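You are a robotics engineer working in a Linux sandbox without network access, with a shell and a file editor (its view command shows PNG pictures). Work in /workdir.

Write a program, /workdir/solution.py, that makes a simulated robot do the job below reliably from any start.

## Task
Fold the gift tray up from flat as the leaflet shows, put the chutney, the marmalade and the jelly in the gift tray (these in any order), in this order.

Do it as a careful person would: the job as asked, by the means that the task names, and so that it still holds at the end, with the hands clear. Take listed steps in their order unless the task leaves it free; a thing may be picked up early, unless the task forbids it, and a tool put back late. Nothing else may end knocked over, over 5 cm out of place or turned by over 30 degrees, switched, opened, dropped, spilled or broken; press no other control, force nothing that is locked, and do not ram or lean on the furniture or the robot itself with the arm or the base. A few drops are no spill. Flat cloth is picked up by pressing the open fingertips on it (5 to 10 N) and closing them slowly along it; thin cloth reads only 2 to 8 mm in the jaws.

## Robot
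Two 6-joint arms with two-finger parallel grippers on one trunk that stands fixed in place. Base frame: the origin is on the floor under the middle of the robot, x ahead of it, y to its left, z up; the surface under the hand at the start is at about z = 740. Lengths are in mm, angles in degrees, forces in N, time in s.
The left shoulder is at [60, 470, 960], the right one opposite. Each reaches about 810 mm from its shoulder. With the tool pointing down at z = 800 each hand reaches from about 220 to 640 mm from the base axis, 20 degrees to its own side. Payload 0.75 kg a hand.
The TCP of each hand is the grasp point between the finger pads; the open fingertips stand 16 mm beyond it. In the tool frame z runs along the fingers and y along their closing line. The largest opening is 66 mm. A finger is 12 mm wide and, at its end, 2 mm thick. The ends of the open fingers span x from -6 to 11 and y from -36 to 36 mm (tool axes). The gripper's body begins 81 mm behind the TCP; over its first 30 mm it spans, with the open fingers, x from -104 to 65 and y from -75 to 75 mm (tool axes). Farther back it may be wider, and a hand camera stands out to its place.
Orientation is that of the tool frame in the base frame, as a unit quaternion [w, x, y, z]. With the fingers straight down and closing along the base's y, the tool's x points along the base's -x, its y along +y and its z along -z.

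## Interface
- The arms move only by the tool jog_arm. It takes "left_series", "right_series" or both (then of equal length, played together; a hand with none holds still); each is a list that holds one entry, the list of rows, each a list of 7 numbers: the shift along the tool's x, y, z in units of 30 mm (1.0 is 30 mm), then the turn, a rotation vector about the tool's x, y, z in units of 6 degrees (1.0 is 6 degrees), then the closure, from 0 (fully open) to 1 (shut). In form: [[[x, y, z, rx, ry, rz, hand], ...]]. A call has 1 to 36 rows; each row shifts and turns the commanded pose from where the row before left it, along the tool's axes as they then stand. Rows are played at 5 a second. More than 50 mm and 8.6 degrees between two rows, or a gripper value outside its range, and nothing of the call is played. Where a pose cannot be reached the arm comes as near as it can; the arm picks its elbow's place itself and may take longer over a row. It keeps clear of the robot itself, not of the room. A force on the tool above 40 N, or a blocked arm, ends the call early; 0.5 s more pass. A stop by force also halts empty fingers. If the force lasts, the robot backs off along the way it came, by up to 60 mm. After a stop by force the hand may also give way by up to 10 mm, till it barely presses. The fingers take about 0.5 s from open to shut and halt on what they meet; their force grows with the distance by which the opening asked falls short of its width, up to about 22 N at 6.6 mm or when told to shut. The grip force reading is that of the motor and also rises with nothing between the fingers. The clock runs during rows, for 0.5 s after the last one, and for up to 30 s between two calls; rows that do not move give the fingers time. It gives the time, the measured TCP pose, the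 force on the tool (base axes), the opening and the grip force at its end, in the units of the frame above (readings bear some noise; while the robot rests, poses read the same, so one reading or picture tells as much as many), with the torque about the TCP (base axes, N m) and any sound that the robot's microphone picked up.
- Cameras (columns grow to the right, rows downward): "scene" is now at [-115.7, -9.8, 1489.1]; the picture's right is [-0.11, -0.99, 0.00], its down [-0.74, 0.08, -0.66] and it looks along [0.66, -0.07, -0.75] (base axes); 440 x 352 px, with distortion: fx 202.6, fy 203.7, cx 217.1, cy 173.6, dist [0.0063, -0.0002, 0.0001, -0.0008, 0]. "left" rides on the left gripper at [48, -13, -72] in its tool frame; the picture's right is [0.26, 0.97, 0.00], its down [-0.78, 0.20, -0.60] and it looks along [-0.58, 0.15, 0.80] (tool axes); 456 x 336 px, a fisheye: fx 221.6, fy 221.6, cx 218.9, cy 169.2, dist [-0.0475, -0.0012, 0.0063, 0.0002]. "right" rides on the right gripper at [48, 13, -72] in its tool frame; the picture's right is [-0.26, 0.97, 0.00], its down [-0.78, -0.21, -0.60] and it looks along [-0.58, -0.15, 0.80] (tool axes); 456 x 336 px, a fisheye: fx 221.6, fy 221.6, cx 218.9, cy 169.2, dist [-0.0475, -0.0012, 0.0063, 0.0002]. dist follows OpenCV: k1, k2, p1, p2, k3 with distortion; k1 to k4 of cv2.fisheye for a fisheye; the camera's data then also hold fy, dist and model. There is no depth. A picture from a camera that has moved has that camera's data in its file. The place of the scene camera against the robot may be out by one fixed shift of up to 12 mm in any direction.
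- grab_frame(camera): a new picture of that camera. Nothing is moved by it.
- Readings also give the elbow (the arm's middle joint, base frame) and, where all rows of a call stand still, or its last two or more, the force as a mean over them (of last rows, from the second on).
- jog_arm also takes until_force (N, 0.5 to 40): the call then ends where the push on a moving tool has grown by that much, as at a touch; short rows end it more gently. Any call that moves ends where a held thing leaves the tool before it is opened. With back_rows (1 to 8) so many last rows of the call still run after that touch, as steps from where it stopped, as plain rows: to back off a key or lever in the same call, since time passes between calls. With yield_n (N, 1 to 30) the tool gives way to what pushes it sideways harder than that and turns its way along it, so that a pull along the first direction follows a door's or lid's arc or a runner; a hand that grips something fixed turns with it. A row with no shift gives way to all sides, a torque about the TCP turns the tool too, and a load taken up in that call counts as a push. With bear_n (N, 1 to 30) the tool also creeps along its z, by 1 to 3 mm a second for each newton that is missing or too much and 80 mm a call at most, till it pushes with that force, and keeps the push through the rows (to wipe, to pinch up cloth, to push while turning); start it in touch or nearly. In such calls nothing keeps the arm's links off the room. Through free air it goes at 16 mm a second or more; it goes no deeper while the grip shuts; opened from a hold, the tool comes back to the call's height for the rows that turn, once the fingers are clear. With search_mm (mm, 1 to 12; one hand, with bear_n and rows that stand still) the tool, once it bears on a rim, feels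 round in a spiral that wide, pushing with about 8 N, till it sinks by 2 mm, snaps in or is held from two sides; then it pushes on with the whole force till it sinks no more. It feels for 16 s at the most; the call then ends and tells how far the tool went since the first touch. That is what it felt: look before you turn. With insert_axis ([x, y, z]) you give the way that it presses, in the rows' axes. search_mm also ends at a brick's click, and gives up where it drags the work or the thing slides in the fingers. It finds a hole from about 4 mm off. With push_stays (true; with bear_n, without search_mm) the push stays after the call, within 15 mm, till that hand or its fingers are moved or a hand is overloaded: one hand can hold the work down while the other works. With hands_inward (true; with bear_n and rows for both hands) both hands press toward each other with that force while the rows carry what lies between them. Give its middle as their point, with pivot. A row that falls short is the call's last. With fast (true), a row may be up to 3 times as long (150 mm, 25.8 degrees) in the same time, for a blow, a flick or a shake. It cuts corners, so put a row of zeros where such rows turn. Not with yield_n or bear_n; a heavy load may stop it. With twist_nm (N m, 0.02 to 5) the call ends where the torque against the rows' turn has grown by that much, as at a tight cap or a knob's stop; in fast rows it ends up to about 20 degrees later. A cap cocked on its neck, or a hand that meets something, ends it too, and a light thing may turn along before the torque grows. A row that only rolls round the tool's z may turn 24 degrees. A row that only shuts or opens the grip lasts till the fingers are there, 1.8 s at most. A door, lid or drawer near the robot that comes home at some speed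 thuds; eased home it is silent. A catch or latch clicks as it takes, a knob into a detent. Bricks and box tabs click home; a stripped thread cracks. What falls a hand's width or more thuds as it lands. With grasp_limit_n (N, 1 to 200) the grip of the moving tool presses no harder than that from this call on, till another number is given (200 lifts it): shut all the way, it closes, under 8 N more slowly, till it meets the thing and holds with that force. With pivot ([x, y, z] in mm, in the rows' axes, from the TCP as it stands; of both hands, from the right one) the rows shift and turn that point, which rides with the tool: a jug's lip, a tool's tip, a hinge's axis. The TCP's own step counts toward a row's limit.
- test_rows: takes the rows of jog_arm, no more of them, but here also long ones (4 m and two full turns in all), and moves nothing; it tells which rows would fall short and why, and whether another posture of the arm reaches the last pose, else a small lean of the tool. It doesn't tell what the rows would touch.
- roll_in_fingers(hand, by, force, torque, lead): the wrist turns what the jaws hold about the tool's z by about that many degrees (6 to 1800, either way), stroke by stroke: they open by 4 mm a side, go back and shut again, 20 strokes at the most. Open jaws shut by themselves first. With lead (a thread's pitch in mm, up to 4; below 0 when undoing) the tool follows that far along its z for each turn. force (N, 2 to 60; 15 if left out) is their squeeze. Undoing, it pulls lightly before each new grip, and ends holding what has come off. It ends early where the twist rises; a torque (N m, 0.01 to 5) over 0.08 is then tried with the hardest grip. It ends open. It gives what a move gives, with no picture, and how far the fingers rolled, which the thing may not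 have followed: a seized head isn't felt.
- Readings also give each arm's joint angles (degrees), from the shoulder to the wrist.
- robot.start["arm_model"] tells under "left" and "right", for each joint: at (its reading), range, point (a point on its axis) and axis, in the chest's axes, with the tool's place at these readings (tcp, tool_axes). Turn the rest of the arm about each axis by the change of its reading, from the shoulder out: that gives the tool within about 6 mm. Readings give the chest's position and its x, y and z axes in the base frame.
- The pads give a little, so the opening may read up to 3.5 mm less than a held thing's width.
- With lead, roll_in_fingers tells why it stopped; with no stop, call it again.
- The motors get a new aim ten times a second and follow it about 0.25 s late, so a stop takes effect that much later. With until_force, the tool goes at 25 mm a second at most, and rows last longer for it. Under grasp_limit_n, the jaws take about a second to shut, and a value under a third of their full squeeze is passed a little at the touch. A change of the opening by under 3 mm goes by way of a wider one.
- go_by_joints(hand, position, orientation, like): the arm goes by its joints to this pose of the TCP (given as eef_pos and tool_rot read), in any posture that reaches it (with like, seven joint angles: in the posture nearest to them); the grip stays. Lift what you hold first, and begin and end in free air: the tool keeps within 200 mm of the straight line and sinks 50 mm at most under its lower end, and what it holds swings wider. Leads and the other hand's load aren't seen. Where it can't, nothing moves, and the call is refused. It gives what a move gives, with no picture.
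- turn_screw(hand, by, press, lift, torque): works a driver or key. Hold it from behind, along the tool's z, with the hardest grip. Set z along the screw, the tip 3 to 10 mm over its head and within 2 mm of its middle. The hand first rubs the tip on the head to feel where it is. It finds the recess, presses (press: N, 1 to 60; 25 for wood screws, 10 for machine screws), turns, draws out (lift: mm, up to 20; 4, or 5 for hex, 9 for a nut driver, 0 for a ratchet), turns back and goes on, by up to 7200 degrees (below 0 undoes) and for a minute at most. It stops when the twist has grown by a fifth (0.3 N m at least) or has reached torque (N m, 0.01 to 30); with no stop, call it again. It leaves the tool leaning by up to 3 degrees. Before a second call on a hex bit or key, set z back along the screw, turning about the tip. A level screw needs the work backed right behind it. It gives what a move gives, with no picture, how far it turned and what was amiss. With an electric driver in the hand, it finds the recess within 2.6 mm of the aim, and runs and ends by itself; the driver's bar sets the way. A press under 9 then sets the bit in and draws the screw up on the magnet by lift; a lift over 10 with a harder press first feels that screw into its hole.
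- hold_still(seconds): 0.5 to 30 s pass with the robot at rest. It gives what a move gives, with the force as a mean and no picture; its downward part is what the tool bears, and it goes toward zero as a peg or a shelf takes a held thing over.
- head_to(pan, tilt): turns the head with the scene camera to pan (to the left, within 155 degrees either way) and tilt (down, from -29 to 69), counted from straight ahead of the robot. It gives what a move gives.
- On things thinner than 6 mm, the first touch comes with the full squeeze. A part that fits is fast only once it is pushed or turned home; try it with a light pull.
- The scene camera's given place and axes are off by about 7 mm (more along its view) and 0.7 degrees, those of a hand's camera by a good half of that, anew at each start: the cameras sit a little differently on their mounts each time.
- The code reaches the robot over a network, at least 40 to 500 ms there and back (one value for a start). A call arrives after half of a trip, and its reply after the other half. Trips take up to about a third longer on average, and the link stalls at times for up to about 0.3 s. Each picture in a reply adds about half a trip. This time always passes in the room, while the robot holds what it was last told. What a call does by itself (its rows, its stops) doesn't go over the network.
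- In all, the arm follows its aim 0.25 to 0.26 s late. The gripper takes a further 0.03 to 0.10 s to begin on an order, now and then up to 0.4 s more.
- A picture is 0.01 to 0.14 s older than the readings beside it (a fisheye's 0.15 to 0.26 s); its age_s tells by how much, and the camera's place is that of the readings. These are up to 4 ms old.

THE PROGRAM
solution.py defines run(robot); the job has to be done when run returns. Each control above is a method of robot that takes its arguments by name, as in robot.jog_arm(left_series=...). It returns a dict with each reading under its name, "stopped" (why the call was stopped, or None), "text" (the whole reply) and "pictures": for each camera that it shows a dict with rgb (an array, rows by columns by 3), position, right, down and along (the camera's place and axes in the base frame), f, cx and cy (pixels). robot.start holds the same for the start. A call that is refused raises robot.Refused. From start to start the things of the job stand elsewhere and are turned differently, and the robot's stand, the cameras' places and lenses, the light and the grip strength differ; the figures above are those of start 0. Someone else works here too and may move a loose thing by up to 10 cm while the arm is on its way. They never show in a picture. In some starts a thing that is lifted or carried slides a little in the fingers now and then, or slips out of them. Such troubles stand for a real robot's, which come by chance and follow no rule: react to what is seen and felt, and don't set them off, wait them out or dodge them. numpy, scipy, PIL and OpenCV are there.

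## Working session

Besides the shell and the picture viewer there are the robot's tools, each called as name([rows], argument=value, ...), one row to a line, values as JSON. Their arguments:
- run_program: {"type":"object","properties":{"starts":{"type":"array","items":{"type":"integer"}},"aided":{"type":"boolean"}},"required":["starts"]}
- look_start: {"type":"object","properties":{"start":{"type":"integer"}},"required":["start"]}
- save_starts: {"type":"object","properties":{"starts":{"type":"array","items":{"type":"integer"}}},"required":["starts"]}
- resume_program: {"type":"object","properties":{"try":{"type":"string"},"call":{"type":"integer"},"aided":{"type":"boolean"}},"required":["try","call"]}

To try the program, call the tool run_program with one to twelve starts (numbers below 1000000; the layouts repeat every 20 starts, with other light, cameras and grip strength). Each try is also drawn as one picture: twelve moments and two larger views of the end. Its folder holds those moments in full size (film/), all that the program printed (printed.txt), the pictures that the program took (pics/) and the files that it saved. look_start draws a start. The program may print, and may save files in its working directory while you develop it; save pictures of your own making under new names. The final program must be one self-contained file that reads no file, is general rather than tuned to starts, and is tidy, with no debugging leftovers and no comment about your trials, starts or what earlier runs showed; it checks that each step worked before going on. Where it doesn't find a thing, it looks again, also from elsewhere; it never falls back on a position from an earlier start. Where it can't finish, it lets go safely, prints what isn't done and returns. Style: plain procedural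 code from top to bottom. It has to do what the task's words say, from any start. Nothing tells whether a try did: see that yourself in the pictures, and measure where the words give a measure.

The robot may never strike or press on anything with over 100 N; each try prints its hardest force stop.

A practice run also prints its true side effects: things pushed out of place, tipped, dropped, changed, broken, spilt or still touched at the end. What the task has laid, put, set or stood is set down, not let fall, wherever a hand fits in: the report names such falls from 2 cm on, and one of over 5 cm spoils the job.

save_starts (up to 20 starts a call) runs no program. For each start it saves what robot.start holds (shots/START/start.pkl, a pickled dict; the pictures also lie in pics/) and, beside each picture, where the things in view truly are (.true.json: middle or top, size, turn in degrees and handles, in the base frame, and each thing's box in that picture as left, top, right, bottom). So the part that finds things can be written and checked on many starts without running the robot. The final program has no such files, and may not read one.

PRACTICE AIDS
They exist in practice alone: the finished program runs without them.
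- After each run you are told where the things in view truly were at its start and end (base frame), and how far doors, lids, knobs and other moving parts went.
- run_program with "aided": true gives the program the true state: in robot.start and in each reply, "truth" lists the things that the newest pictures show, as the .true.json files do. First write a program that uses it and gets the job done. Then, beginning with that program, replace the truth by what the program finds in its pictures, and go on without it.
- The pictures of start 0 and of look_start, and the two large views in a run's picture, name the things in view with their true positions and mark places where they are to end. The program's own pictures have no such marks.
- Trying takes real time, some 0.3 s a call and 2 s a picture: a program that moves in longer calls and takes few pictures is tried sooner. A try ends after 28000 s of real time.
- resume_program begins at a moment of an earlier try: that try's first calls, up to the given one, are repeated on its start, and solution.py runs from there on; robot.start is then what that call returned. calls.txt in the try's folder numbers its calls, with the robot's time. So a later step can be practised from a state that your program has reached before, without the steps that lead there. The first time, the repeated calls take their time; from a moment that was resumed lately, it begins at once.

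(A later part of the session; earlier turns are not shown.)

```bash
cd /workdir; ls; ls src; wc -l src/*; cat runs/032_start7/log.txt | cut -c1-200 | tail -60
```

```text
__pycache__
col.py
ed.py
ends.py
final.py
fing.py
fing2.py
geo.py
lib.py
mk.sh
mont.py
old
ortho.py
pics
rect.py
runs
shots
solution.py
src
start0
sv.py
sysid.py
sysid2.py
t1.py
t2.py
t3.py
t4.py
t5.py
t6.py
top.py
top2.py
v
a_kin.py
b_move.py
c_cam.py
d_model.py
e_look.py
f_hands.py
g_jars.py
h_room.py
i_fold.py
j_main.py
x_dev.py
y1.py
   96 src/a_kin.py
  159 src/b_move.py
   43 src/c_cam.py
  171 src/d_model.py
  218 src/e_look.py
   58 src/f_hands.py
  151 src/g_jars.py
   83 src/h_room.py
  145 src/i_fold.py
   77 src/j_main.py
  112 src/x_dev.py
   22 src/y1.py
 1335 total
#135 take_stock:6 r[-20 -20 7] e[-1 0 0] w0 | 
#136 let_go:4 r[-20 -19 8] e[-1 1 1] w16 | 
#137 let_go:6 r[-19 -18 105] e[0 2 0] w16 | 
#138 look_round:1 l[-81 435 221] e[0 -3 1] w66 r[-118 -420 220] e[-3 1 0] w66 | 
  survey 33 err[ -2 -17   1] edge 228 [ -5 -20] [  2 -14] [-4 -9] 
#140 hover:3 l[-2 129 76] e[-2 -1 1] w66 | 
  look 34 l 159 0.92 err[ 3 -3  1] dz-6.1 tw [ 1.4 -0.1] F=23(41)
#142 hold:4 l[-1 131 16] e[-1 1 1] w0 | 
#143 touch:2 l[-3 134 -1] e[-3 4 -2] w0 | Lo=0 
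#144 touch:9 l[-2 134 3] e[-2 4 0] w0 | 
  touch l -3.7
#145 hover:3 r[-2 -89 72] e[-2 1 -3] w66 | 
  look 35 r 115 0.86 err[-7 -8  2] dz3.6 tw [-0.5  3.9] F=26(41)
#147 hold:4 r[-3 -90 12] e[-3 0 -3] w0 | 
#148 touch:2 r[-4 -90 5] e[-4 0 4] w0 | 
#149 touch:9 r[-4 -90 3] e[-4 0 0] w0 | 
  touch r 1.6
#150 slide_tray:16 l[55 146 3] e[-6 -3 0] w0 r[6 -75 3] e[5 -7 0] w0 | @[395 2 5] 
#151 slide_tray:16 l[64 150 3] e[-3 -3 0] w0 r[-1 -67 3] e[3 -6 0] w0 | @[394 7 1] 
#152 slide_tray:25 l[64 150 3] e[0 0 0] w0 r[-2 -67 3] e[-1 0 0] w0 | 
#153 inspect:3 l[0 190 85] e[0 0 0] w66 r[-91 -433 222] e[-1 2 2] w66 | 
  look 36 l 199 0.90 err[-4  0  0] dz1.7 tw [ 2.7 -0.8] F=27(41)
#155 look_round:1 l[-85 423 222] e[-1 -1 2] w66 r[-98 -435 221] e[-1 1 1] w66 | 
  survey 37 err[-4  0  0] edge 228 [-6 -4] [1 3] [-5  7] 
#157 inspect:3 l[-2 189 86] e[-2 -1 1] w66 r[-99 -435 221] e[-2 1 1] w66 | 
  look 38 l 213 0.98 err[-2  0  0] dz1.2 tw [ 2.6 -1.2] N=11(10) F=35(41) nr=1(0) nl=-10(0) fr=3(0) fl=-12(0)
#159 hover:3 r[-11 -21 73] e[-3 -1 -2] w66 | 
  look 39 r 128 0.98 err[-4  0  1] dz4.0 tw [0.9 0.8] 
#161 hold:4 r[-8 -19 15] e[0 1 0] w0 | 
#162 touch:2 r[-7 -18 4] e[1 2 3] w0 | 
#163 touch:9 r[-7 -18 3] e[1 2 0] w0 | 
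  touch r 1.3
#164 hover:3 l[69 63 105] e[-3 8 28] w66 | 
#165 hover:3 l[73 55 79] e[1 0 1] w66 | 
  look 40 l 120 0.98 err[ 1  2 -1] dz-2.7 tw [ 3.  -0.4] 
#167 finger_beside_edge:3 l[83 53 25] e[3 -1 3] w66 | 
  look 41 l 79 0.95 err[2 1 0] dz-3.8 tw [ 3.  -0.1] 
#169 touch:2 l[79 54 13] e[2 -1 7] w65 | 
#170 touch:9 l[78 54 8] e[1 0 0] w66 | 
  touch l 5.4
#171 raise_wall:15 l[57 51 17] e[-8 -3 -2] w66 | 
#172 raise_wall:17 l[44 49 30] e[-12 -5 -1] w66 r[-13 -20 3] e[1 2 0] w0 | F=62 
46.21227437528081 [-5.8, 0.9, 20.9] [13.7, -7.2, -7.1] [-1.   0.3 -0.5 -1.  -1.  -1. ]
#173 raise_wall:17 l[32 51 34] e[-9 -4 -6] w66 r[-13 -19 3] e[0 2 0] w0 | F=82 
70.21227437528081 [-4.2, 4.0, 19.7] [17.8, -9.7, -10.0] [-1.   0.2 -0.6 -1.  -1.  -1. ]
#176 raise_wall:17 l[19 55 41] e[-7 1 -5] w66 r[-14 -19 3] e[0 3 0] w0 | F=102 
94.21227437528081 [-3.3, 5.4, 20.3] [16.8, -7.3, -7.2] [-1.   0.2 -0.6 -1.  -1.  -1. ]
#179 raise_wall:17 l[11 56 42] e[-5 1 -3] w66 r[-14 -19 3] e[-1 2 0] w0 | F=114 
109.0 [-5.5, 2.5, 18.7] [16.0, -5.9, -5.3] [-0.2  0.3 -0.6 -1.  -0.6 -1. ]
#182 raise_wall:17 l[7 56 40] e[-2 1 -1] w66 r[-14 -19 3] e[-1 2 0] w0 | F=121 @[391 7 3] 
121.0 [-2.8, 5.2, 19.9] [13.0, -4.4, -2.2] [ 1.   0.3 -0.4 -0.9  0.1 -1. ]
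#183 raise_wall:17 l[-1 56 36] e[-4 1 -1] w66 r[-14 -19 3] e[-1 2 0] w0 | F=135 
133.0 [-5.0, 1.3, 19.5] [12.2, -4.0, -0.5] [ 1.   0.4 -0.2 -0.8  1.  -1. ]
#184 raise_wall:17 l[-5 55 33] e[-3 1 0] w66 r[-15 -20 3] e[-1 1 0] w0 | F=139 fl=-8 
142.0 [-2.7, 1.9, 20.0] [13.1, -2.4, 9.1] [ 1.   0.5 -0.  -0.8  1.  -1. ]
#185 raise_wall:17 l[-7 55 29] e[-3 1 1] w66 r[-15 -20 3] e[-1 1 0] w0 | F=146 fl=-26 
151.0 [-0.6, 4.4, 20.4] [12.1, 0.9, 14.9] [ 1.   0.6  0.2 -0.7  1.  -1. ]
#186 raise_wall:17 l[-9 55 26] e[-2 1 3] w66 r[-15 -20 3] e[-1 1 0] w0 | F=152 fl=-46 
160.0 [2.6, 3.3, 21.8] [9.8, 1.6, 19.3] [ 1.   0.7  0.4 -0.6  1.  -1. ]
END t=378 N=10 F=152 nr=0 nl=0 fr=0 fl=-46 Ro=1 Rr=-0 Ri=-0 Lo=0 Lr=0 Li=0
```

```bash
cd /workdir; cat mk.sh; cat src/a_kin.py src/b_move.py
```

```text
# sh mk.sh [STOP-prefix] [RESUME tuple]
cat src/a_kin.py src/b_move.py src/c_cam.py src/d_model.py src/e_look.py src/f_hands.py src/g_jars.py src/h_room.py src/i_fold.py src/j_main.py > final.py
cat final.py src/x_dev.py > solution.py
echo "STOP = '$1'" >> solution.py
echo "RESUME = ${2:-None}" >> solution.py
[ -n "$3" ] && cat src/$3.py >> solution.py
python3 -m py_compile solution.py
import re

import cv2
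import numpy as np
from scipy.spatial.transform import Rotation

SIGNS = (-1, 1)
HANDS = ("left", "right")
SIDE = {"left": 1, "right": -1}
OTHER = {"left": "right", "right": "left"}
TIP = np.array([4.3, 0.0, 16.0])
UP = np.array([0.0, 0.0, 1.0])
DOWN = np.diag([-1.0, 1.0, -1.0])
UPPER_ARM = np.array([59.55, 0.0, 300.0])
FOREARM = 300.0
WRIST_TO_TIP = TIP + [0, 0, 199.75]


def vec(*values):
    return np.array(values, float)


def unit(v):
    return np.asarray(v, float) / max(np.linalg.norm(v), 1e-9)


def rot(axis, degrees):
    """Rotation about the x, y or z axis."""
    c, s = np.cos(np.radians(degrees)), np.sin(np.radians(degrees))
    if axis == "x":
        return np.array([[1, 0, 0], [0, c, -s], [0, s, c]])
    if axis == "y":
        return np.array([[c, 0, s], [0, 1, 0], [-s, 0, c]])
    return np.array([[c, -s, 0], [s, c, 0], [0, 0, 1]])


def from_rotvec(v):
    return cv2.Rodrigues(np.asarray(v, float))[0]


def to_rotvec(R):
    return Rotation.from_matrix(R).as_rotvec()


def shoulder(hand):
    return vec(60, 470 * SIDE[hand], 960)


def forward(hand, q):
    """Fingertip place, tool axes, joint points and joint axes at these joint angles."""
    R0 = rot("z", q[0])
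    R2 = R0 @ rot("y", q[1] + q[2] - 90)
    R3 = R2 @ rot("x", q[3])
    R = R3 @ rot("y", q[4]) @ rot("x", q[5]) @ rot("y", 90)
    base = shoulder(hand)
    elbow = base + R0 @ rot("y", q[1]) @ UPPER_ARM
    wrist = elbow + FOREARM * R2[:, 0]
    points = np.array([base, base, elbow, wrist, wrist, wrist])
    axes = np.array([UP, R0[:, 1], R0[:, 1], R2[:, 0], R3[:, 1], R[:, 2]])
    return wrist + R @ WRIST_TO_TIP, R, points, axes


def inverse(hand, tip, R):
    """Joint angles (elbow up) that bring the fingertips to this pose."""
    w = tip - R @ WRIST_TO_TIP - shoulder(hand)
    upper = np.linalg.norm(UPPER_ARM)
    d = min(np.linalg.norm(w), upper + FOREARM - 0.5)
    kink = np.degrees(np.arctan2(UPPER_ARM[0], UPPER_ARM[2]))
    rise = np.degrees(np.arctan2(w[2], np.hypot(w[0], w[1])))
    a = np.degrees(np.arccos((upper ** 2 + d ** 2 - FOREARM ** 2) / (2 * upper * d)))
    b = np.degrees(np.arccos((FOREARM ** 2 + d ** 2 - upper ** 2) / (2 * FOREARM * d)))
    q0 = np.degrees(np.arctan2(w[1], w[0]))
    q1 = 90 - kink - rise - a
    q2 = 90 + b - rise - q1
    M = (rot("z", q0) @ rot("y", q1 + q2 - 90)).T @ R @ rot("y", -90)
    wrist = [np.arctan2(M[1, 0], -M[2, 0]), np.arccos(np.clip(M[0, 0], -1, 1)), np.arctan2(M[0, 1], M[0, 2])]
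    return np.r_[q0, q1, q2, np.degrees(wrist)]


def spare_reach(hand, tip, R):
    return 572 - np.linalg.norm(tip - R @ WRIST_TO_TIP - shoulder(hand))


def within_reach(hand, tip, R):
    """The same tool axes, leaning to the hand's own side as far as it takes to get there."""
    for lean in range(30):
        leaning = rot("x", -SIDE[hand] * lean) @ R
        if spare_reach(hand, tip, leaning) > 14:
            break
    return leaning


def joint_torques(hand, q, force):
    """Joint torques (N m) of a force at the fingertips."""
    tip, _, points, axes = forward(hand, q)
    return np.cross(axes, tip - points) @ force / 1000


STIFFNESS = vec(0.75, 4.6, 3.9, 1.36, 0.65, 0.18)
FRICTION = {"left": vec(0.31, 0.68, 0.56, 0.2, 0.2, 0.36), "right": vec(0.27, 0.84, 0.58, 0.2, 0.2, 0.34)}
SAG = vec(0, 0.15, 0.2, 0.7, 0.5, 0)

world = {}
arms = {}


class Trouble(Exception):
    """A step of the job did not work."""


def note(reply):
    world["reply"] = reply
    world["clicks"] += str(reply.get("heard")).count("click")
    return reply


def reading(hand):
    """Fingertip pose as the motors read it."""
    w, x, y, z = world["reply"][hand + "_tool_rot"]
    R = Rotation.from_quat([x, y, z, w]).as_matrix()
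    return np.array(world["reply"][hand + "_eef_pos"], float) + R @ TIP, R


def sag(hand, q):
    _, R, points, axes = forward(hand, q)
    links = [(0.8, 0.3 * points[1] + 0.7 * points[2], 1), (0.75, (points[2] + points[3]) / 2, 2),
             (0.85, points[3] + 90 * R[:, 2] - 12 * R[:, 0], 5)]
    return SAG * sum(mass * 0.00981 * np.cross(axes, at - points)[:, 2] * (np.arange(6) <= last)
                     for mass, at, last in links)


def take_stock(hand):
    """Make the hand's present pose its goal, and tell the robot so."""
    tip, R = reading(hand)
    q = inverse(hand, tip, R)
    tip, R = forward(hand, q + sag(hand, q))[:2]
    arms[hand].update(command=(tip, R), goal=true_pose(hand), q=q, way=np.zeros(6), push=np.zeros(3))
    command(hand, (tip, R))


def true_pose(hand):
    tip, R = reading(hand)
    return tip + arms[hand]["shift"], arms[hand]["twist"] @ R


def correct(hand, shift, twist):
    """Take in how far the hand truly lies from where it is read."""
    arm = arms[hand]
    tip, R = arm["goal"]
    arm.update(goal=(tip + shift - arm["shift"], twist @ arm["twist"].T @ R), shift=shift, twist=twist)


def aim_for(hand, tip, R, gap, push):
    """Joint aims and opening that bring the soft arm to a pose, against its friction and sag, pushing with a force."""
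    arm = arms[hand]
    q = inverse(hand, tip - arm["shift"], arm["twist"].T @ R)
    flex = 0.3 * joint_torques(hand, q, push - arm["push"]) / STIFFNESS
    arm["way"] = np.clip(arm["way"] + (q - arm["q"] + flex) / 0.05, -1, 1)
    arm.update(q=q, goal=(tip, R), gap=gap, push=push)
    return np.r_[q + sag(hand, q) + FRICTION[hand] * arm["way"] + arm["bias"] + joint_torques(hand, q, push) / STIFFNESS, gap]


def row_between(hand, pose, aim):
    (old_tip, old_R), (tip, R) = pose, forward(hand, aim)[:2]
    shift = old_R.T @ (tip - R @ TIP - old_tip + old_R @ TIP)
    return np.r_[shift / 30, np.degrees(to_rotvec(old_R.T @ R)) / 6, np.clip(1 - aim[6] / 66, 0, 1)]


def to(tip=None, R=None, gap=None, push=None, step=30.0, rows=1):
    """One leg of a path; what is left out stays as it is."""
    return {"tip": tip, "R": R, "gap": gap, "push": push, "step": step, "rows": rows}


def waypoints(hand, legs):
    tip, R = arms[hand]["goal"]
    gap, push = arms[hand]["gap"], arms[hand]["push"]
    points = []
    for leg in legs:
        tip1, R1, gap1, push1 = [old if leg[key] is None else leg[key]
                                 for key, old in (("tip", tip), ("R", R), ("gap", gap), ("push", push))]
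        turn = to_rotvec(R.T @ R1)
        n = int(np.ceil(max(leg["rows"], np.linalg.norm(tip1 - tip) / leg["step"], np.degrees(np.linalg.norm(turn)) / 5.5)))
        for t in np.arange(1, n + 1) / n:
            points.append((tip + t * (tip1 - tip), R @ from_rotvec(t * turn), gap + t * (gap1 - gap), push + t * (push1 - push)))
        tip, R, gap, push = tip1, R1, gap1, push1
    return points


def command(hand, pose):
    """Tell the robot the hand's commanded pose outright."""
    tip, R = pose
    x, y, z, w = Rotation.from_matrix(R).as_quat()
    note(world["robot"].go_by_joints(hand=hand, position=(tip - R @ TIP).tolist(), orientation=[w, x, y, z]))


def move_both(paths):
    """Play a path for each hand named."""
    points = {hand: waypoints(hand, legs) for hand, legs in paths.items()}
    rows, poses = {hand: [] for hand in paths}, {hand: [] for hand in paths}
    for i in range(max(len(p) for p in points.values())):
        aims = {hand: aim_for(hand, *p[min(i, len(p) - 1)]) for hand, p in points.items()}
        steps = [row_between(hand, arms[hand]["command"], aim) for hand, aim in aims.items()]
        parts = 1 + int(max(max(np.linalg.norm(step[:3]) / 1.5, np.linalg.norm(step[3:6]) / 1.25) for step in steps))
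        for hand, aim in aims.items():
            before = np.r_[inverse(hand, *arms[hand]["command"]), aim[6]]
            for between in np.linspace(before, aim, parts + 1)[1:]:
                rows[hand].append(row_between(hand, arms[hand]["command"], between).tolist())
                arms[hand]["command"] = forward(hand, between)[:2]
                poses[hand].append(arms[hand]["command"])
    done = 0
    while done < max(len(r) for r in rows.values()):
        reply = note(world["robot"].jog_arm(**{hand + "_series": [r[done:done + 36]] for hand, r in rows.items()}))
        if "out of reach" in reply["text"]:
            raise Trouble([line for line in reply["text"].split("\n") if "out of reach" in line][0])
        if not reply["stopped"]:
            done += 36
        elif "left the tool" in reply["stopped"]:
            done += int(re.search(r"stopped in row (\d+)", reply["text"])[1])
            for hand in paths:
                command(hand, poses[hand][done - 1])
        else:
            raise Trouble(reply["stopped"])


def move(hand, *legs):
    move_both({hand: legs})


def jaws(hand, gap):
    arms[hand]["gap"] = gap
    note(world["robot"].jog_arm(**{hand + "_series": [[[0, 0, 0, 0, 0, 0, 1 - gap / 66]]]}))


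def width(hand):
    return world["reply"][hand + "_width"]


def settle(hand, within=1.0, tries=3):
    """Trim the command till the readings show the fingertips at their goal."""
    arm = arms[hand]
    for _ in range(tries):
        if np.linalg.norm(true_pose(hand)[0] - arm["goal"][0]) < within:
            return
        q = inverse(hand, *reading(hand))
        lag = inverse(hand, *arm["command"]) - q - sag(hand, q) - FRICTION[hand] * arm["way"]
        arm["bias"] = np.clip(arm["bias"] + 0.7 * (lag - arm["bias"]), -0.7, 0.7)
        arm["q"] = q
        move(hand, to(rows=2))


def rest_at(hand, tip):
    """Take the place where a contact has halted the fingertips as their goal."""
    arm = arms[hand]
    arm["goal"] = (tip, arm["goal"][1])
    arm["q"] = inverse(hand, tip - arm["shift"], arm["twist"].T @ arm["goal"][1])
```

```bash
cd /workdir; cat src/f_hands.py src/i_fold.py src/j_main.py
```

```text
def route(hand, tip, R):
    """The legs to a pose with open fingers, by way of a height that clears the jars and the wrist's mid-range."""
    here, here_R = arms[hand]["goal"]
    start, end = [vec(point[0], point[1], max(point[2], TABLE + 105)) for point in (here, tip)]
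    halfway = [to((start + end) / 2, DOWN, 66)] if abs(yaw_of(R @ DOWN) - yaw_of(here_R @ DOWN)) > 120 else []
    return [to(push=0 * UP, rows=3 if arms[hand]["push"].any() else 1), to(start, step=15),
            *halfway, to(end, R, 66), to(tip, step=15), to(rows=2)]


def route_aside(hand):
    return route(hand, vec(300, 430 * SIDE[hand], 960), DOWN)


def hover(hand, tip, R):
    """Go to a pose over the tray and find the tray from there."""
    origin, axes = world["origin"], world["axes"]
    move(hand, *route(hand, tip, R))
    look(hand)
    if np.linalg.norm(world["origin"] - origin) > 45 or abs(yaw_of(axes.T @ world["axes"])) > 12:
        raise Trouble("the tray has been moved")


def touch(hand, tip, force):
    """Lower the fingertips on what lies at this point, take that for their true height, and press."""
    move(hand, to(tip + 3 * UP, step=4), to(tip - 2 * UP, push=-6 * UP, rows=4), to())
    above = true_pose(hand)[0][2] - tip[2]
    if above > 12:
        raise Trouble(f"something is under the {hand} hand")
    if above > -5:
        correct(hand, arms[hand]["shift"] - above * UP, arms[hand]["twist"])
        rest_at(hand, tip)
    move(hand, to(tip, push=-force * UP, rows=2))


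def hold(hand, x, y, force, lean_x=0, lean_y=30):
    """Press the card to the table with closed fingers."""
    R = within_reach(hand, at(x, y, 0), rot("y", lean_x) @ rot("x", -lean_y * SIDE[hand]) @ DOWN)
    hover(hand, at(x, y, 75), R)
    move(hand, to(at(x, y, 60), within_reach(hand, at(x, y, 0), R), 0, rows=3), to(at(x, y, 15), step=12))
    touch(hand, at(x, y, CARD), force)


def inspect(hand, creases=()):
    """Let the tray go, and measure creases from over the hand's end of it."""
    sy = SIDE[hand]
    move_both({hand: route(hand, at(0, 190 * sy, 85), facing(-90 * sy)), OTHER[hand]: route_aside(OTHER[hand])})
    look(hand, creases)


def let_go():
    """After a mishap: ease off, open the fingers a little and rise."""
    for hand in HANDS:
        take_stock(hand)
        jaws(hand, min(66, width(hand) + 16))
        if arms[hand]["goal"][0][2] < TABLE + 105:
            move(hand, *route(hand, *arms[hand]["goal"])[:2])


def pad_at(x, y, z, side, R):
    """Where the open left hand has to be for the finger on that side of the tray to be at this point."""
    return at(x, y, z) + 33 * side * R[:, 1]


def finger_beside_edge(side, y, R, force):
    """Set the open left hand down with its outer finger on the table, just outside a long edge of the card."""
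    hover("left", pad_at(104 * side, y, 70, side, R), R)
    move("left", to(pad_at(112 * side, y, 15, side, R), step=12), to(rows=2))
    look("left", close=True)
    touch("left", pad_at(109 * side, y, 0, side, R), force)


def loosen_wall(sx):
    """Break a long wall's crease: pin the wall down and lift the rest of the card by the opposite edge."""
    y = 0 if sx > 0 else 70
    hold("right", 69 * sx, y - 30, 18, lean_x=6 if sx > 0 else -12)
    R = within_reach("left", at(-80 * sx, y, 0), facing(90, -7 * sx))
    finger_beside_edge(-sx, y, R, 5)
    inward = sx * world["axes"][:, 0]

    def edge(a, push, **pace):
        c, s = np.cos(np.radians(a)), np.sin(np.radians(a))
        force = push[0] * (c * inward - s * UP) + push[1] * (s * inward + c * UP)
        return to(pad_at(sx * (HALF_WIDTH - 163 * c), y, 163 * s, -sx, R), push=force, **pace)

    move_both({"left": [edge(0, (5, -5), rows=4), edge(0, (6, -2.5), rows=6), edge(0, (5, -2.5), rows=3)],
               "right": [to(push=-18 * UP - 3 * inward, rows=10), to(push=-18 * UP - 2 * inward, rows=3)]})
    move("left", edge(6, (5, 0.6), step=3), *[edge(a, (5, 1.3), step=4) for a in (13, 25, 38)], to())
    move("left", *[edge(a, (2.7, 1.2), step=6) for a in (31, 24, 17, 11)])
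    move_both({"left": [to(push=0 * UP, rows=2), to(pad_at(-114 * sx, y, 22, -sx, R), rows=4)], "right": [to(push=-18 * UP, rows=2)]})
    expect(("wall", sx), 9)


def raise_wall(sx):
    """Sweep a long wall up and far over the floor, so that it springs back to upright."""
    hold("right", -8 * sx, -20, 22)
    R = within_reach("left", at(80 * sx, 55, 0), facing(90, 13, 22) if sx > 0 else facing(65, -13, 10))
    first = max(10, angle("wall", sx) - 8)
    finger_beside_edge(sx, 55, R, 2)
    inward, overlap = -sx * world["axes"][:, 0], min(9, WALL * np.sin(np.radians(first)) - 1)

    def sweep(a, effort=1, rows=1):
        c, s = np.cos(np.radians(a)), np.sin(np.radians(a))
        out, z = (WALL * c + 1.5 * s - overlap / 3, WALL * s - overlap) if a < 72 else (37 * c + 1.5 * s, 1.5 + 37 * s - 1.5 * c)
        force = (4.5 + 0.35 * max(0, a - 127)) * (s * inward + c * UP)
        return to(pad_at(sx * (HALF_WIDTH + out), 55, z, sx, R), push=effort * force + 3 * max(0, 1 - a / 50) * inward, rows=rows)

    angles = np.r_[np.arange(first, 100, 6), np.arange(100, 161, 3)]
    move("left", sweep(first, 0, rows=5))
    move_both({"left": [sweep(a) for a in angles],
               "right": [to(push=-22 * UP - 4 * np.sin(np.radians(max(a, 90))) * min(1, a / 50) * inward) for a in angles]})
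    move("left", *[sweep(a, 0) for a in np.linspace(160, 90, 6)], to(pad_at(sx * (HALF_WIDTH + 17), 55, 40, sx, R)))
    expect(("wall", sx), 81)
    expect(("ear", sx, -1), -33, -33)


def fold_ears(hand):
    """Sweep the two ears at the hand's end far in, so that they spring back to lie across the end."""
    sy = SIDE[hand]
    hold(OTHER[hand], 0, -20 * sy, 15)
    hover(hand, at(0, 140 * sy, 100), facing(0))

    def sweep(sx, a, z=9, clear=0, step=8):
        along, off, lean = [np.interp(a, [-50, 0, 45, 90, 130, 170], values)
                            for values in ([40, 43, 42, 38, 34, 30], [12, 7, 8, 13, 17, 11], [3, 14, 16, 6, 0, 0])]
        c, s = np.cos(np.radians(a)), np.sin(np.radians(a))
        tip = at(sx * (62 - along * s + (off + clear) * c), sy * (EAR_CREASE + along * c + (off + clear) * s), z)
        return to(tip, within_reach(hand, tip, facing(0, sx * lean, sy * lean)), 0, step=step)

    for sx in (1, -1):
        if not ear_is_in(sx, sy):
            move(hand, sweep(sx, -50, 80, 8, 30), sweep(sx, -50, 9, 8, 12))
            move(hand, *[sweep(sx, a) for a in np.linspace(-50, 172, 21)], to())
            move(hand, *[sweep(sx, a) for a in np.linspace(156, 90, 5)], sweep(sx, 80, 80, 0, 12))
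            expect(("ear", sx, sy), 88)


def ear_is_in(sx, sy):
    return angle("ear", sx, sy) > 70


def loosen_end(hand):
    """Break an end wall's crease: take the near wall and tip the tray up on that end."""
    sy = SIDE[hand]
    hover(hand, at(-71, 70 * sy, 90), facing(-90 * sy, -7))
    grip, R, pivot = at(-60.6, 70 * sy, 8), facing(-90 * sy, -7), at(0, HALF_LENGTH * sy, 0)
    move(hand, to(at(-67, 70 * sy, 58), R, 30, step=12), to(grip, step=12), to(gap=0, rows=4), to(rows=2))

    def tip_up(a):
        turn = from_rotvec(-sy * np.radians(a) * world["axes"][:, 0])
        return to(pivot + turn @ (grip - pivot) + 3 * UP * min(1, a / 8), turn @ R)

    move(hand, *[tip_up(a) for a in np.linspace(0, 48, 13)], to())
    move(hand, *[tip_up(a) for a in np.linspace(48, 0, 11)], to(rows=2), to(gap=30, rows=3), to(at(-68, 70 * sy, 65), step=15))
    expect(("outer", sy), 20)


def roll_end(hand):
    """Push the end wall up, roll the inner wall over the ears, pinch the two and push the tabs into their slots."""
    sy = SIDE[hand]
    hold(OTHER[hand], 0, -20 * sy, 15, lean_y=28)
    hover(hand, at(0, 190 * sy, 90), facing(0))
    R, inward = facing(0), -sy * world["axes"][:, 1]

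    def finger(out, z, gap=66, push=0 * UP, **pace):
        return to(at(0, sy * (HALF_LENGTH + out + gap / 2), z), R, gap, push, **pace)

    def push_up(a):
        turns = np.radians(a + vec(0, 5, 10) * min(1, a / 25))
        out, z = [WALL, RIM, INNER + 1] @ np.c_[np.cos(turns), np.sin(turns)] + 1.5 * vec(np.sin(turns[2]), 1 - np.cos(turns[2]))
        return finger(out + 6.6, z - 14, 20 if a < 45 else 66, inward * min(3, 1.2 / np.sin(np.radians(a))), step=8)

    move(hand, finger(108, 75, 20, step=15), finger(108, 14, 20, step=12))
    touch(hand, finger(108, 0, 20)["tip"], 0)
    move(hand, *[push_up(a) for a in np.linspace(10, 90, 17)], to(rows=2),
         finger(-20, 69, 66, 2 * inward, step=6), finger(-18, 52, 66, 2 * inward - 5 * UP, step=5))
    move(hand, finger(-38, 47, 66, -2 * UP, step=6))
    move(hand, finger(-38, 28, 50, -3 * UP, rows=4))
    move(hand, finger(-32, 24, 34, -4 * UP, rows=4), finger(-26, 21, 27, -4 * UP, rows=2))
    world["clicks"] = 0
    for _ in range(3):
        move(hand, finger(-26, 8, 27, -3 * UP, step=4), to())
        move(hand, finger(-21, 7, 22), finger(-13, 7, 17))
        jaws(hand, 6.5)
        move(hand, finger(-6.5, 0, 6.5, -12 * UP, rows=4), to(rows=2))
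        move(hand, finger(-6.5, 7, 6.5, rows=2))
        jaws(hand, 30)
        if world["clicks"] >= 2:
            break
    move(hand, finger(-20, 60, 30, step=12))
    expect(("outer", sy), *([90, 90, 90] if world["clicks"] else [50, 48, 60]))


def seat_end(hand):
    """Press on the rim over both tabs, so that they are home."""
    sy = SIDE[hand]
    R = within_reach(hand, at(0, 112 * sy, WALL), facing(-90 * sy))
    hover(hand, at(0, 115 * sy, 75), R)
    move(hand, to(at(0, 115 * sy, 56), step=7))
    settle(hand)
    move(hand, to(at(0, 115 * sy, 47), step=4), to(at(0, 115 * sy, 43), push=-18 * UP, rows=4), to(rows=2), to(at(0, 115 * sy, 60), push=0 * UP, rows=4))
    world["seated"].add(sy)


def attempt(what, step):
    """Try a step till it tells that it is done, looking round before each try."""
    for tries in range(5):
        try:
            look_round()
            if step(tries):
                return
            print(f"{what}: not done yet")
        except (Trouble, world["robot"].Refused) as trouble:
            print(f"{what}: {trouble}")
            let_go()
    raise Trouble(f"could not {what}")


def fold(what, action, hand, creases, is_done):
    """One step of the folding, checked by measuring these creases with this hand's camera."""
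    def step(tries):
        make_room()
        if tries:
            inspect(hand, creases)
        if not is_done():
            action()
            inspect(hand, creases)
        return is_done()

    if not is_done():
        attempt(what, step)


def fold_tray():
    walls, ears = CREASES[:2], CREASES[2:6]
    for sx, name in ((1, "far"), (-1, "near")):
        fold(f"loosen the {name} wall", lambda: loosen_wall(sx), "left", walls, lambda: angle("wall", sx) > 6)
    for sx, name in ((1, "far"), (-1, "near")):
        fold(f"raise the {name} wall", lambda: raise_wall(sx), "left", walls + ears, lambda: angle("wall", sx) > 72)
    for hand, sy in SIDE.items():
        fold(f"fold the {hand} ears in", lambda: fold_ears(hand), hand, walls + [ear for ear in ears if ear[2] == sy],
             lambda: all(ear_is_in(sx, sy) for sx in SIGNS))
    for hand, sy in SIDE.items():
        fold(f"loosen the {hand} end", lambda: loosen_end(hand), hand, [("outer", sy)], lambda: angle("outer", sy) > 11)
        fold(f"roll the {hand} end in", lambda: roll_end(hand), hand, [("outer", sy)], lambda: angle("outer", sy) > 78)
        fold(f"seat the {hand} end", lambda: seat_end(hand), hand, [("outer", sy)], lambda: sy in world["seated"] and angle("outer", sy) > 78)


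def pack_jars():
    for _ in range(3):
        right, middle, left = sorted(JARS, key=lambda name: in_tray(world["jars"][name])[1])
        for name, y in ((middle, 0), (right, -66), (left, 66)):
            if not is_packed(name):
                attempt(f"put the {name} in", lambda tries: pack(name, y))
        look_round()
        if all(is_packed(name) for name in JARS):
            return
    raise Trouble("the jars do not stay in the tray")


def begin(robot):
    world.update(robot=robot, reply=robot.start, angles=np.zeros(len(CREASES)), jars={}, seated=set(), clicks=0)
    for hand in HANDS:
        arms[hand] = {"bias": np.zeros(6), "gap": 66.0, "shift": np.zeros(3), "twist": np.eye(3)}
        calibrate_camera(hand, add_colours(robot.start["pictures"][hand]))
    for hand in HANDS:
        take_stock(hand)


def run(robot):
    try:
        begin(robot)
        fold_tray()
        pack_jars()
        print("The tray is folded and holds the three jars.")
    except (Trouble, robot.Refused) as trouble:
        undone = ["folding the tray"] * (len(world["seated"]) < 2)
        undone += [f"putting the {name} in" for name in JARS if name not in world["jars"] or not is_packed(name)]
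        print(f"Stopped: {trouble}. Not done: {', '.join(undone)}.")
```

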